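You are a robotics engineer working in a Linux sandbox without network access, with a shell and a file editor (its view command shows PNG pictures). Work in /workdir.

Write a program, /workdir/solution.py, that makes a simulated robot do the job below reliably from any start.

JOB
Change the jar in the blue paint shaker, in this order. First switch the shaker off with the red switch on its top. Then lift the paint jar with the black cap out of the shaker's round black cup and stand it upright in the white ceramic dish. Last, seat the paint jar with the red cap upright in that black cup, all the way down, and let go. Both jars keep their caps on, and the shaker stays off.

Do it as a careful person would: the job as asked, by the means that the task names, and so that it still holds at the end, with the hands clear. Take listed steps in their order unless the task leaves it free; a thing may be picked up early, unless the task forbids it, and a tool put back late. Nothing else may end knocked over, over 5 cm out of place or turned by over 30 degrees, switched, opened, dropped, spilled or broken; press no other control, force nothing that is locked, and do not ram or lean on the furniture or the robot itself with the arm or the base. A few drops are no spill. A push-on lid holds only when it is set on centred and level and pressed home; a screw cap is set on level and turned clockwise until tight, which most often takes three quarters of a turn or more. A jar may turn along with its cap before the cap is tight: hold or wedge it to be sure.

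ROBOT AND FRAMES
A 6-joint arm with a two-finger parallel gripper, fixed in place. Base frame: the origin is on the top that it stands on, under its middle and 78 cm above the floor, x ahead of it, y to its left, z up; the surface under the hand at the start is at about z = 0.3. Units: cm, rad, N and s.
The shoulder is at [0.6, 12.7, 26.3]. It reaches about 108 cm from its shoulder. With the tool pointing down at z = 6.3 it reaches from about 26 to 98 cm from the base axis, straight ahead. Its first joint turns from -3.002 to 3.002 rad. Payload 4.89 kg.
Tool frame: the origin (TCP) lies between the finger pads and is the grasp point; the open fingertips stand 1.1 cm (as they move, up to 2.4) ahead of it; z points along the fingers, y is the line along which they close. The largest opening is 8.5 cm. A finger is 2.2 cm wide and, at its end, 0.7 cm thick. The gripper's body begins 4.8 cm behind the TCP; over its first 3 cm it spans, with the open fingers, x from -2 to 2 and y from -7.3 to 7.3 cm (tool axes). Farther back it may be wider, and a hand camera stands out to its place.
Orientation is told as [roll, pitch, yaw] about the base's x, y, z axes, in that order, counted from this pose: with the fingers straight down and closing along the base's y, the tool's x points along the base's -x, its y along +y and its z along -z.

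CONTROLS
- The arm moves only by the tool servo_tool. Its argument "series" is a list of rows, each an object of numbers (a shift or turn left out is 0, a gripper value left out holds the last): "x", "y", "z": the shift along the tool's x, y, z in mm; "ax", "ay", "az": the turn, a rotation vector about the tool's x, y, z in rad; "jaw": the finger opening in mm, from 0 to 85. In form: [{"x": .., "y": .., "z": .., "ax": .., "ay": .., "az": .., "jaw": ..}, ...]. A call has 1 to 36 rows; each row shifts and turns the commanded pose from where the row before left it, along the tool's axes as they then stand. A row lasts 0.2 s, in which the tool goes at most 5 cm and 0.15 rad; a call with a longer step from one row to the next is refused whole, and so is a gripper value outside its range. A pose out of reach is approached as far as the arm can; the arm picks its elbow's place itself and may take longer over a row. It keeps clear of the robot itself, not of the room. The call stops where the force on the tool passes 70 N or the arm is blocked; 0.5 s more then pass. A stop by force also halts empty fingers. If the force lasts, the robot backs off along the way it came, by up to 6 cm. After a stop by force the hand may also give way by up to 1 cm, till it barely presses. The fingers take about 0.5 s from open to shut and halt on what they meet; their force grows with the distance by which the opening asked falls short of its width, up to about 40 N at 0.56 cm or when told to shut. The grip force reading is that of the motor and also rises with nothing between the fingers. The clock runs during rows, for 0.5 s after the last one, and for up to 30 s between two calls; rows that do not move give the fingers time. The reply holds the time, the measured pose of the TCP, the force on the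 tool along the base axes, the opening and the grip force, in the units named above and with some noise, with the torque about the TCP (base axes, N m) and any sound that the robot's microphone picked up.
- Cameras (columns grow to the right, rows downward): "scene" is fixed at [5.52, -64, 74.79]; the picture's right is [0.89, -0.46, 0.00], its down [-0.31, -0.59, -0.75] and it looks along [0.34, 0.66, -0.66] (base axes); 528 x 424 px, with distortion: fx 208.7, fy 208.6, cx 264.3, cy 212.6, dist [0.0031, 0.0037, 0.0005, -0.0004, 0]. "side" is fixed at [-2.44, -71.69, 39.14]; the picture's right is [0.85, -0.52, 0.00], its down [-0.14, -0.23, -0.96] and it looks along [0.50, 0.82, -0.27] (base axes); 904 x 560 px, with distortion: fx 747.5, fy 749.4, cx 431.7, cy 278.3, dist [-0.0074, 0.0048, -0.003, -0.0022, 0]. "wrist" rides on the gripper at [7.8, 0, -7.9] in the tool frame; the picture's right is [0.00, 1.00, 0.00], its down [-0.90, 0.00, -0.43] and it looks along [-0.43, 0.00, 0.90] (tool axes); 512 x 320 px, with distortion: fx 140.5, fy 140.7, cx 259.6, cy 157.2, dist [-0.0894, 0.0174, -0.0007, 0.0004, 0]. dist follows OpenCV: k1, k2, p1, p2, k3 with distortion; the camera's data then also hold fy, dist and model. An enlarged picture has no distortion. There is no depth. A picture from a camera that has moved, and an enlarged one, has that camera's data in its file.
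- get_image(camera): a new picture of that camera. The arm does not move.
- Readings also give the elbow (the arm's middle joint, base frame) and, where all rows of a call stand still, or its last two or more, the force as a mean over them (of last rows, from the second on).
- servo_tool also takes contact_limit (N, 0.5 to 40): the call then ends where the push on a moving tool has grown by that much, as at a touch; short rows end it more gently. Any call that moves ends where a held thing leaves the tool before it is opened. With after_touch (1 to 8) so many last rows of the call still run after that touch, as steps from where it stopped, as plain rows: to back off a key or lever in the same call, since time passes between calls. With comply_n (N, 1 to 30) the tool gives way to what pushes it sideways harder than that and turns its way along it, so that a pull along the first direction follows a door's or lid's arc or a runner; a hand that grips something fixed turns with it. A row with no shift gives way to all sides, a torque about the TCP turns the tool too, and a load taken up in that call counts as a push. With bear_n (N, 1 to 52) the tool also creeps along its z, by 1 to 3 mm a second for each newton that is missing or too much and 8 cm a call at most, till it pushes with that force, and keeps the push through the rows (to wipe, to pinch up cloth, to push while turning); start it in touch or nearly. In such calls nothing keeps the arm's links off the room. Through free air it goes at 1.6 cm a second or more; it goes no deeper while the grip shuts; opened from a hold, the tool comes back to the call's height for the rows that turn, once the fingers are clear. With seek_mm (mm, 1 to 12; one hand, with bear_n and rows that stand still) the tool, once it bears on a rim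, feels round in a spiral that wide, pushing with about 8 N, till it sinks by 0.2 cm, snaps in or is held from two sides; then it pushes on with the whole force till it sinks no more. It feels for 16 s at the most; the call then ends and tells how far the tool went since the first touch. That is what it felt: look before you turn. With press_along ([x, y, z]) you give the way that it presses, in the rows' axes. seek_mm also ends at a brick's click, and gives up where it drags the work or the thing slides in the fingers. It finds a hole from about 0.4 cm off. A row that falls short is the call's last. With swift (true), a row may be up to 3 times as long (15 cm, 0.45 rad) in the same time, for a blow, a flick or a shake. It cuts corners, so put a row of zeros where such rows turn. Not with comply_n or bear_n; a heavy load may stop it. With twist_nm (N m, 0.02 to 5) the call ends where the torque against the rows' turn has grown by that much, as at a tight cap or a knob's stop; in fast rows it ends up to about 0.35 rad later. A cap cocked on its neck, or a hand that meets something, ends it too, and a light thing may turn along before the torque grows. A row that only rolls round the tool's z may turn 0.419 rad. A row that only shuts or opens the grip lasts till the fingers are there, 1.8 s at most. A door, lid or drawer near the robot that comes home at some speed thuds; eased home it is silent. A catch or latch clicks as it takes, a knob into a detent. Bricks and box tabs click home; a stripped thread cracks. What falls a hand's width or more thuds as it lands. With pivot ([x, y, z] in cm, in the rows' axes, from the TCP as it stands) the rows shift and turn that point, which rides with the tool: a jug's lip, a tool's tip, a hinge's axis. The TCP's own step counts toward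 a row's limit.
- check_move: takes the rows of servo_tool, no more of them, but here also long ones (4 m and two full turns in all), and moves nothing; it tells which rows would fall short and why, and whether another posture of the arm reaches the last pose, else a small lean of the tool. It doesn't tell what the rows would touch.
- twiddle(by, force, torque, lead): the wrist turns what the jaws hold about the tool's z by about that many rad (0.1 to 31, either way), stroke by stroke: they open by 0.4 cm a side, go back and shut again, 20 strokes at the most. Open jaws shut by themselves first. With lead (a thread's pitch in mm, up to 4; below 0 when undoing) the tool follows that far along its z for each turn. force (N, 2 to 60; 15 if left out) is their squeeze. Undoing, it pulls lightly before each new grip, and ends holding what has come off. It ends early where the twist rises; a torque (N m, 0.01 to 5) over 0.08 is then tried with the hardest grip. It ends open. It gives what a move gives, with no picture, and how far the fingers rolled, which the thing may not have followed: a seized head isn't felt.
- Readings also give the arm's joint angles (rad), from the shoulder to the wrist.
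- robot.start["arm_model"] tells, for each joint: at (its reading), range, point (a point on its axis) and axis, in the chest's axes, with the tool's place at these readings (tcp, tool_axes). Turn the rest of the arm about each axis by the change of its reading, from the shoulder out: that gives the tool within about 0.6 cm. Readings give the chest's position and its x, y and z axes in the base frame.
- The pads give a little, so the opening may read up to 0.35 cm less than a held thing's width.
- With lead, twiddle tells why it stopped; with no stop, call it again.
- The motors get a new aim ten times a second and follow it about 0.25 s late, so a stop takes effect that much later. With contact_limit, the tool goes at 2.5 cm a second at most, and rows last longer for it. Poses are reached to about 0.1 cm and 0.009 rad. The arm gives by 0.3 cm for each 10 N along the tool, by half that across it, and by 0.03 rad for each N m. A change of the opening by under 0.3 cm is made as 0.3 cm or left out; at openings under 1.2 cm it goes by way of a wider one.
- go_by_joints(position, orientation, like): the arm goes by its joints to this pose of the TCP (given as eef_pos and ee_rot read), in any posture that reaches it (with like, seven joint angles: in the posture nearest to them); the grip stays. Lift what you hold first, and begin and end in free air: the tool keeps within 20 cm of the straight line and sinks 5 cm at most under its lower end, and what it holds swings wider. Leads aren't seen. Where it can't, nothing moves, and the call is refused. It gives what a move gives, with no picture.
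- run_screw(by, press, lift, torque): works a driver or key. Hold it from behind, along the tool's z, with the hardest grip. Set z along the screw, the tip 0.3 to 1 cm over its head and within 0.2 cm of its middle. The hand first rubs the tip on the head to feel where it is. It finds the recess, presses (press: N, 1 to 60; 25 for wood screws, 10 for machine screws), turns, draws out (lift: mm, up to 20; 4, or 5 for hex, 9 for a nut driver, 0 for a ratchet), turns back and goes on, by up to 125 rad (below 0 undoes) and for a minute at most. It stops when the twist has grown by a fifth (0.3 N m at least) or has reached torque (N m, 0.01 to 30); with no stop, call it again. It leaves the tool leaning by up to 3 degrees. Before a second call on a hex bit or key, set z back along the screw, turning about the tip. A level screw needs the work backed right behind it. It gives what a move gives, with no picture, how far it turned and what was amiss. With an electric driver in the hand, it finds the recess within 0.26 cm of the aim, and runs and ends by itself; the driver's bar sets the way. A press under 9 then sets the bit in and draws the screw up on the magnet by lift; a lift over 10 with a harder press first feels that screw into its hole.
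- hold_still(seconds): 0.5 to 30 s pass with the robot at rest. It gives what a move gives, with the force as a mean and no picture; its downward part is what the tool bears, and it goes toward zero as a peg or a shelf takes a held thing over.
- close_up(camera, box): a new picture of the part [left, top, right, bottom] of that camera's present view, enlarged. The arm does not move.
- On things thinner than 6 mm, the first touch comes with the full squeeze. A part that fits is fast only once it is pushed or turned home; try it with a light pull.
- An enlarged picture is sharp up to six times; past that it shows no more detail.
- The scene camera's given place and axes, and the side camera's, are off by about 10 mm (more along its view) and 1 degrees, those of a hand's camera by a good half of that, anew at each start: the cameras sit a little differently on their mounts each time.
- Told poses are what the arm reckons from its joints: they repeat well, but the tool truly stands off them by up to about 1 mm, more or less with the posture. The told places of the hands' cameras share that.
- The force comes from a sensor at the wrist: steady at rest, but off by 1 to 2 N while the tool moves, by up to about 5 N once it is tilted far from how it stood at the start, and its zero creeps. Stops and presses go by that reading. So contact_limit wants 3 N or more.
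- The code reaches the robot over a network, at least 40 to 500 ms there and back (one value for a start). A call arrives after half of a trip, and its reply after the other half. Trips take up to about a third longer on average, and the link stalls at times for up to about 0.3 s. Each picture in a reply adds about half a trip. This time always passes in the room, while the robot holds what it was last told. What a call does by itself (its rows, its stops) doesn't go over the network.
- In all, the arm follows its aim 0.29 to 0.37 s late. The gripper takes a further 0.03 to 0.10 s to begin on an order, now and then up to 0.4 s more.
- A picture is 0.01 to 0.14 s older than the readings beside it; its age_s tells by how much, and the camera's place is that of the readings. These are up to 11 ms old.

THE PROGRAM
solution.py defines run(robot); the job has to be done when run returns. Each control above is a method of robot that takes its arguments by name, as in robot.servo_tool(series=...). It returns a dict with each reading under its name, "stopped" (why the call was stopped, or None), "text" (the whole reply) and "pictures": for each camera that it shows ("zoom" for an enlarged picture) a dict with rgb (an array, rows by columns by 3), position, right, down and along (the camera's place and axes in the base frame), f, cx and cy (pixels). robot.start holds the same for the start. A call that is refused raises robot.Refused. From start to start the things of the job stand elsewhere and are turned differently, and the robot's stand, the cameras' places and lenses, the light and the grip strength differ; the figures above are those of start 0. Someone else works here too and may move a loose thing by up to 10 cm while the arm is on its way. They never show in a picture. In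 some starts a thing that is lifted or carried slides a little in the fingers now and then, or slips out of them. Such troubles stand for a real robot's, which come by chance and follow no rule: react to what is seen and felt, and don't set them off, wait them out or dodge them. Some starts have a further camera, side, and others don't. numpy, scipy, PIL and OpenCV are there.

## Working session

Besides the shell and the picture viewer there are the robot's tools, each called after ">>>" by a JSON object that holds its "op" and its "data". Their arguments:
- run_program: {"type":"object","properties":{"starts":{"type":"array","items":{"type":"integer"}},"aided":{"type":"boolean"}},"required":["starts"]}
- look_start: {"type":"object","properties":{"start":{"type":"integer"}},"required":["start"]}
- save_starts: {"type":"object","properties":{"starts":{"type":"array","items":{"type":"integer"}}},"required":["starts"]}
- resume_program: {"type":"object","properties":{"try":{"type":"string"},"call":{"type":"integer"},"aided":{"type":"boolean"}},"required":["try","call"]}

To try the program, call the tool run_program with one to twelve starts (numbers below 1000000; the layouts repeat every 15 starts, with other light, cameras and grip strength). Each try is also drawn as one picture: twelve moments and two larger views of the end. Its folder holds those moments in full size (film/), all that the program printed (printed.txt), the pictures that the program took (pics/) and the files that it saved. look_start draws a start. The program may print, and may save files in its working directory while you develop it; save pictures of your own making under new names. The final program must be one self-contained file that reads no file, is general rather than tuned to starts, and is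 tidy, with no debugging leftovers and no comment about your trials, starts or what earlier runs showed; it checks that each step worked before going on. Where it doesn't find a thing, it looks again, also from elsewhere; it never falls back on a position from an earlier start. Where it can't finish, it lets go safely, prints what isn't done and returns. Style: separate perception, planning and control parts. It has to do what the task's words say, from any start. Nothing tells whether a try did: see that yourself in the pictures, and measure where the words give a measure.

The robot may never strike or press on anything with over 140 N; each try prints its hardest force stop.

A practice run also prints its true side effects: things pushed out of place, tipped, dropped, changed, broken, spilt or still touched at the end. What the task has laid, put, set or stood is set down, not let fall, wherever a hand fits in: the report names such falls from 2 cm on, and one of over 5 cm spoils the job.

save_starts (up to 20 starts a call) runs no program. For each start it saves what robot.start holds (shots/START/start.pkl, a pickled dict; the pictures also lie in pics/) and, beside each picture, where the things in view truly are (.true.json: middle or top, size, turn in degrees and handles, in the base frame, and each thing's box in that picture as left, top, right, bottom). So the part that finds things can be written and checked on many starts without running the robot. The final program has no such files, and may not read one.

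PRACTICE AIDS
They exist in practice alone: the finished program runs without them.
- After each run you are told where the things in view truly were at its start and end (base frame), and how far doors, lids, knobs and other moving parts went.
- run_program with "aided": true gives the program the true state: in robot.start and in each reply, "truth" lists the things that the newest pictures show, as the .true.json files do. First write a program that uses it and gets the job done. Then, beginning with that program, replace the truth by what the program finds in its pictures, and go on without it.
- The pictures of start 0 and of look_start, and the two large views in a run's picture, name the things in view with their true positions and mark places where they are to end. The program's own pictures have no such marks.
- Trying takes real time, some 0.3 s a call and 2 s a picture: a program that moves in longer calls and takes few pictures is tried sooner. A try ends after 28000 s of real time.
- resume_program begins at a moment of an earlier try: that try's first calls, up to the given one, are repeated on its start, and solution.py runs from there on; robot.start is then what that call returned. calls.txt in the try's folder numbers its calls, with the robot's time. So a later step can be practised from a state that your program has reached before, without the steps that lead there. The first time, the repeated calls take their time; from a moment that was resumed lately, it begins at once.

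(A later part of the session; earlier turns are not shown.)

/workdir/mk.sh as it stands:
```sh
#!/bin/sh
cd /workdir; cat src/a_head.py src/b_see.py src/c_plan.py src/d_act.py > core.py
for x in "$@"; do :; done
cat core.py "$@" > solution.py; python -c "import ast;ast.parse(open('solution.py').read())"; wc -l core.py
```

```bash
cd /workdir && ./mk.sh && wc -l solution.py && grep -n "_log\|truth" solution.py; awk 'length>120' solution.py | wc -l; python -m pyflakes solution.py 2>&1 | head; sed -n 1,330p solution.py
```

```text
1348 core.py
1348 solution.py
0
python3.13: No module named pyflakes
"""Changes the jar in the paint shaker.

Switches the shaker off, moves the black-capped jar from its cup to the dish and seats the
red-capped jar in the cup. Lengths are in cm and angles in rad. The shaker's frame has its
origin on the bench under the cup, its x toward the shaker's back and its z up.
"""
from contextlib import suppress
from functools import partial
from itertools import combinations, islice
from operator import itemgetter

import cv2
import numpy as np
from numpy.linalg import norm
from scipy.ndimage import maximum_filter
from scipy.optimize import least_squares
from scipy.sparse import coo_matrix
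from scipy.sparse.csgraph import dijkstra
from scipy.spatial.transform import Rotation

UP = np.array([0.0, 0.0, 1.0])

# Shapes of the things.
HOUSING = np.array([[-7.1, -5.0, 0.0], [3.9, 5.0, 4.8]])
ROCKER = np.array([-5.05, -2.7, 5.3])
CUP_FLOOR, CUP_RIM = 5.6, 7.7
CUP_DEPTH = CUP_RIM - CUP_FLOOR
JAR_HEIGHT, JAR_RADIUS, CAP_HEIGHT, CAP_RADIUS = 4.77, 1.75, 1.2, 1.58
JAR_BANDS = ((1.64, 1.41), (1.73, 2.83), (1.76, 4.28))  # radius, and depth under the cap's top
CAP_SHAPE = ((1.6, 0.0), (1.6, CAP_HEIGHT))
GLASS_SHAPE = ((1.45, 1.6), (1.72, 2.1), (1.72, 4.35), (1.45, 4.55))
DISH_FLOOR, DISH_RIM, DISH_RADIUS = 0.4, 2.5, 5.0

# The bench, in the shaker's frame.
WALL_BEHIND_SHAKER = 11.0
OPEN_BENCH = np.array([[-65.0, -30.0, 0.0], [-25.0, 25.0, 0.0]])
CLEAR_MAT = np.array([[-52.0, -16.0, 0.3], [-31.0, -12.0, 0.3]])
LOW_BOXES = np.array([[[-120.0, -120.0, -3.0], [20.0, 120.0, 0.5]],  # the top itself
                      [[-46.1, -5.6, 0.0], [-35.9, 40.0, 7.7]],  # the model truck
                      [[-17.0, -15.5, 0.0], [-15.0, 18.0, 6.0]],  # its boom
                      [[-18.7, -15.2, 0.0], [-13.3, -9.8, 3.0]],  # the boom's turntable
                      HOUSING])

# The robot: its stand and the post on it in the base frame, how near its wrist may fold to its shoulder, and in
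# the tool's frame its camera's rough place and capsules round the hand and a held jar.
STAND = np.array([[-10.5, -21.5, 0.0], [16.0, 12.0, 10.8]])
POST = ((-7.0, -17.8, 12.0), (-7.0, -17.8, 84.0))
FOLD_LIMIT = 15.2
WRIST_CAMERA = np.array([7.8, 0.0, -7.9])
HAND_PARTS = [((3.7, 0, -11.5), (8.5, 0, -9.4), 2.4), ((-5, 0, -8), (-5, 0, -10.5), 2.2),
              ((0, -5.2, -5.5), (0, 5.2, -5.5), 2.2), ((0, -3.2, -1), (0, 3.2, -1), 1.6),
              ((0, 0, 1), (0.9, 0, 4), 1.9)]

# How a jar is held and carried.
GRIP_POINT = np.array([0.0, 0.0, 1.2])
GRIP_BELOW_TOP = 0.8
GRIP_LEAN, LOWEST_LEAN = 0.25, -1.1
CARRY_HEIGHT = 13.7
UPRIGHT_WITHIN = 0.17
JAW_OPEN_MM, JAW_WIDE_MM = 54, 76
# Where to aim it in turn, ahead of the cup's middle and to its left.
CUP_AIMS = ((0, 0), (0, 0), (0.19, 0), (-0.19, 0), (0.1, 0.17), (-0.1, -0.17), (0.1, -0.17), (-0.1, 0.17),
            (0.36, 0), (-0.36, 0))


class Trouble(Exception):
    """A part of the job did not go as it should."""


def unit(v):
    v = np.asarray(v, float)
    return v / (norm(v, axis=-1, keepdims=True) + 1e-12)


def wrapped(angle):
    return (angle + np.pi) % (2 * np.pi) - np.pi


def at_height(point, z):
    return np.array([point[0], point[1], z], float)


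def apart(a, b):
    """The level distance of two points."""
    return np.hypot(a[0] - b[0], a[1] - b[1])


def box_gap(points, box):
    return norm(np.maximum(np.maximum(box[0] - points, points - box[1]), 0), axis=-1)


def lattice(low, high, counts):
    return np.stack(np.meshgrid(*map(np.linspace, low, high, counts)), -1).reshape(-1, len(low))


def ring(radius, start=0.0, end=2 * np.pi, count=60):
    """Points of a level arc about the origin."""
    turn = start + (end - start) * (np.arange(count) + 0.5) / count
    return radius * np.stack([np.cos(turn), np.sin(turn), 0 * turn], -1)


class Frame:
    """Where a thing is, and how it is turned about the plumb line."""

    def __init__(self, origin, yaw=0.0):
        self.origin, self.yaw = np.array(origin, float), yaw
        self.axes = Rotation.from_euler("z", yaw).as_matrix()

    def to_base(self, points):
        return self.origin + np.asarray(points, float) @ self.axes.T

    def from_base(self, points):
        return (points - self.origin) @ self.axes


class LooseJar:
    """A jar in any way of resting: its foot is tilted out of plumb toward the heading yaw."""

    def __init__(self, middle, top_to_foot):
        self.middle, self.top_to_foot = middle, top_to_foot
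        self.tilt, self.yaw = np.arccos(-top_to_foot[2]), np.arctan2(top_to_foot[1], top_to_foot[0])


# ---------------------------------------------------------------- perception

class View:
    """A picture with the geometry of its camera; mount is a correction in the camera's own axes."""

    def __init__(self, picture, mount=(0.0,) * 6):
        self.rgb = np.ascontiguousarray(picture["rgb"])
        self.size = np.array(self.rgb.shape[1::-1])
        told = np.array([picture["right"], picture["down"], picture["along"]], float).T
        self.place = picture["position"] + told @ mount[:3]
        self.axes = told @ Rotation.from_rotvec(mount[3:]).as_matrix()
        self.focal = np.array([picture["f"], picture.get("fy", picture["f"])])
        self.middle = np.array([picture["cx"], picture["cy"]]) - 0.5
        self.dist = np.array(picture.get("dist", np.zeros(5)), float)

    def project(self, points):
        local = (points - self.place) @ self.axes
        x, y = np.moveaxis(local[..., :2] / np.maximum(local[..., 2:], 1e-3), -1, 0)
        if self.dist.any():
            k1, k2, p1, p2, k3 = self.dist
            rr = np.minimum(x * x + y * y, 9.0)
            radial = 1 + rr * (k1 + rr * (k2 + rr * k3))
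            x, y = (x * radial + 2 * p1 * x * y + p2 * (rr + 2 * x * x),
                    y * radial + p1 * (rr + 2 * y * y) + 2 * p2 * x * y)
        return np.clip(np.stack([x, y], -1) * self.focal + self.middle, -9999, 9999)

    def sees(self, points, margin=0):
        pixels = self.project(points)
        return ((pixels >= margin) & (pixels <= self.size - 1 - margin)).all(-1)

    def sample(self, image, points):
        """The image's values where a list or a table of points falls."""
        pixels = self.project(points).astype(np.float32)
        values = cv2.remap(image, pixels.reshape(len(pixels), -1, 2), None, cv2.INTER_LINEAR)
        return values.reshape(pixels.shape[:-1] + image.shape[2:])

    def log_colour(self, blur):
        return np.log(cv2.GaussianBlur(self.rgb.astype(np.float32), (0, 0), blur) + 10)

    def facing(self, point):
        """Axes at a point: level and toward the camera, across that, and up."""
        toward = unit(at_height(self.place - point, 0) + [1e-6, 0, 0])
        return np.c_[toward, np.cross(UP, toward), UP]

    def rising_ray(self, point):
        """The step from a point toward the camera that gains 1 cm of height."""
        return (self.place - point) / (self.place - point)[2]

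    def silhouette(self, points, count):
        """Points spread evenly along the outline of a convex body, given points of its surface."""
        pixels = self.project(points)
        hull = cv2.convexHull(pixels.astype(np.float32), returnPoints=False)[:, 0]
        hull = np.r_[hull, hull[0]]
        run = np.r_[0, np.cumsum(norm(np.diff(pixels[hull], axis=0), axis=1))]
        even = np.linspace(0, run[-1], count, endpoint=False)
        return np.array([np.interp(even, run, column) for column in points[hull].T]).T


class Edges:
    """Tells how well outlines follow the colour steps in a view."""

    def __init__(self, view, blur):
        self.view, self.reach, self.image = view, 1.2 * blur, view.log_colour(blur)

    def score(self, outlines):
        """A value from 0 to 1 for each case; an outline is a table of points with a row for each case."""
        return np.concatenate([self._steps(outline) for outline in outlines], axis=1).mean(1)

    def _steps(self, outline):
        pixels = self.view.project(outline)
        along = np.gradient(pixels, axis=1)
        across = self.reach * along[..., ::-1] * [1, -1] / (norm(along, axis=-1, keepdims=True) + 1e-9)
        a, b = (cv2.remap(self.image, (pixels + side * across).astype(np.float32), None, cv2.INTER_LINEAR,
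                          borderMode=cv2.BORDER_REPLICATE) for side in (1, -1))
        step = norm(a - b, axis=-1)
        return step / (step + 0.2) * ((pixels > 0) & (pixels < self.view.size - 1)).all(-1)


class Grain:
    """Tells how well the edges in a view run along an outline; edges that cross it count against it."""

    def __init__(self, view, blur):
        image = view.log_colour(blur)
        slope = 2.4 * blur * (np.gradient(image, axis=1) + 1j * np.gradient(image, axis=0))
        size = norm(slope, axis=-1)
        field = (slope ** 2).sum(-1) / (size * (size + 0.2) + 1e-9)
        self.view, self.field = view, np.dstack([field.real, field.imag]).astype(np.float32)

    def score(self, outline, tangents):
        across = -(tangents @ [1, 1j]) ** 2
        return (self.view.sample(self.field, outline) * np.c_[across.real, across.imag]).sum(-1).mean(-1)


def best_of(score, rows):
    values = np.concatenate([score(part) for part in np.array_split(rows, len(rows) // 4000 + 1)])
    return rows[np.argmax(values)], values.max()


def climb(score, guess, span, counts=9, rounds=5):
    """The best parameters near a guess and their score, by ever finer grids; score takes rows of them."""
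    best, span = np.array(guess, float), np.array(span, float)
    for _ in range(rounds):
        counts = np.where(span > 0, counts, 1)
        best, value = best_of(score, lattice(best - span, best + span, counts))
        span, counts = span * 2.2 / np.maximum(counts - 1, 1), 5
    return best, value


def tints(view):
    """For each pixel, how much it looks like each of the job's colours."""
    def ramp(values, low, high):
        return np.clip((values - low) / (high - low), 0, 1).astype(np.float32)

    r, g, b = np.moveaxis(view.log_colour(0.7), -1, 0)
    return {"blue": ramp(b - r, -0.05, 0.15) * ramp(b - g, 0.45, 0.3),
            "red": ramp(r - g, 0.4, 0.65) * ramp(g - b, 0.85, 0.6),
            "reddish": ramp(r - g, 0.27, 0.45) * ramp(g - b, 0.85, 0.6),
            "black": ramp(np.maximum(r, b) - np.percentile(r, 80), -0.45, -0.7) * ramp(r - g, 0.85, 0.6)}


def level_grid(middle, half, pitch):
    """A square table of points in the level plane through middle."""
    ticks = np.arange(-half, half + pitch / 2, pitch)
    x, y = np.meshgrid(ticks, ticks)
    return np.stack([x, y, 0 * x], -1) + middle


def peaks(values, grid, least, count):
    """The places of the highest local maxima, best first."""
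    found = (values == maximum_filter(values, 11)) & (values > least)
    return grid[found][np.argsort(-values[found])[:count]]


def correlate(values, kernel):
    return cv2.filter2D(values.astype(np.float32), -1, kernel.astype(np.float32), borderType=cv2.BORDER_CONSTANT)


def standing_out(view, tint, grid):
    """For each point of a level grid, how much more tinted than its surroundings a disc of four cells' radius is."""
    plan, seen = view.sample(tint, grid), view.sees(grid)
    reach = norm(level_grid(0, 7, 1), axis=-1)
    inner, outer = (correlate(plan * seen, mask) / np.maximum(correlate(seen, mask), 0.6 * mask.sum())
                    for mask in (reach <= 3.6, (reach > 5) & (reach <= 7)))
    return inner - outer


def blobs(view, tint, radius, middle, half, count):
    """Places on middle's level where a tinted disc of about this radius stands out."""
    grid = level_grid(middle, half, radius / 4)
    return peaks(standing_out(view, tint, grid), grid, 0.2, count)


def shared_blobs(views, colour, near):
    """Places at any height where all views show a tinted blob of a jar's size; plain and near ones first."""
    grids = np.array([level_grid(at_height(near, z), 35, JAR_RADIUS / 4) for z in np.arange(1.8, 11, 1.4)])
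    tinted = [tints(view)[colour] for view in views]
    votes = np.min([[standing_out(view, tint, grid) for grid in grids] for view, tint in zip(views, tinted)], axis=0)
    return peaks(votes / (1 + norm((grids - near)[..., :2], axis=-1) / 25), grids, 0.15, 4)


def circles(view, radius, middle, half, count):
    """Places on middle's level round which edges follow a circle of this radius."""
    grid = level_grid(middle, half, radius / 12)
    plan = np.log(cv2.GaussianBlur(view.sample(view.rgb, grid).astype(np.float32), (0, 0), 1.0) + 10)
    slope = np.gradient(plan, axis=1) + 1j * np.gradient(plan, axis=0)
    field = (slope ** 2).sum(-1) / ((abs(slope) ** 2).sum(-1) + 0.05 ** 2) * view.sees(grid, 3)
    spoke = level_grid(0, 14, 1) @ [1, 1j, 0]
    band = np.clip(1.5 - abs(abs(spoke) - 12), 0, 1)
    kernel = np.exp(2j * np.angle(spoke)) * band / band.sum()
    return peaks(correlate(field.real, kernel.real) + correlate(field.imag, kernel.imag), grid, 0.35, count)


def placed(points, rows):
    """Points of a thing's own frame in the base frame, once for each row of (x, y, yaw)."""
    flat = (points[:, 0] + 1j * points[:, 1]) * np.exp(1j * rows[:, 2:3]) + rows[:, :1] + 1j * rows[:, 1:2]
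    return np.stack([flat.real, flat.imag, np.broadcast_to(points[:, 2], flat.shape)], -1)


def shared_specks(first, second, grid):
    """Rays, each in its camera's axes, to specks that both views show near the grid's level."""
    def texture(view):
        grey = np.log(view.sample(view.rgb, grid).astype(np.float32).mean(2) + 10)
        band = cv2.GaussianBlur(grey, (0, 0), 1.2) - cv2.GaussianBlur(grey, (0, 0), 8)
        return (128 + 120 * np.tanh(5 * band)).astype(np.uint8)

    def flow(source, target, cells):
        return cv2.calcOpticalFlowPyrLK(source, target, cells, None, winSize=(21, 21), maxLevel=4)[0]

    a, b = texture(first), texture(second)
    shared = (first.sees(grid, 15) & second.sees(grid, 15)).astype(np.uint8)
    corners = cv2.goodFeaturesToTrack(a, 250, 0.03, 10, mask=shared, blockSize=7)
    if corners is None:
        return np.zeros((2, 0, 3))
    found = flow(a, b, corners)
    good = norm(flow(b, a, found) - corners, axis=2)[:, 0] < 0.5
    steps = np.array([grid[0, 1], grid[1, 0]]) - grid[0, 0]
    return [(grid[0, 0] + cells[good, 0] @ steps - view.place) @ view.axes
            for view, cells in ((first, corners), (second, found))]


def fit_mount(pictures, spot):
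    """How the wrist camera sits off its told place, from views of one spot; None if they disagree."""
    grid, mount = level_grid(spot, 18, 0.07), np.zeros(6)
    pairs = list(combinations(range(len(pictures)), 2))

    def misses(trial, specks):
        views = [View(picture, trial) for picture in pictures]
```

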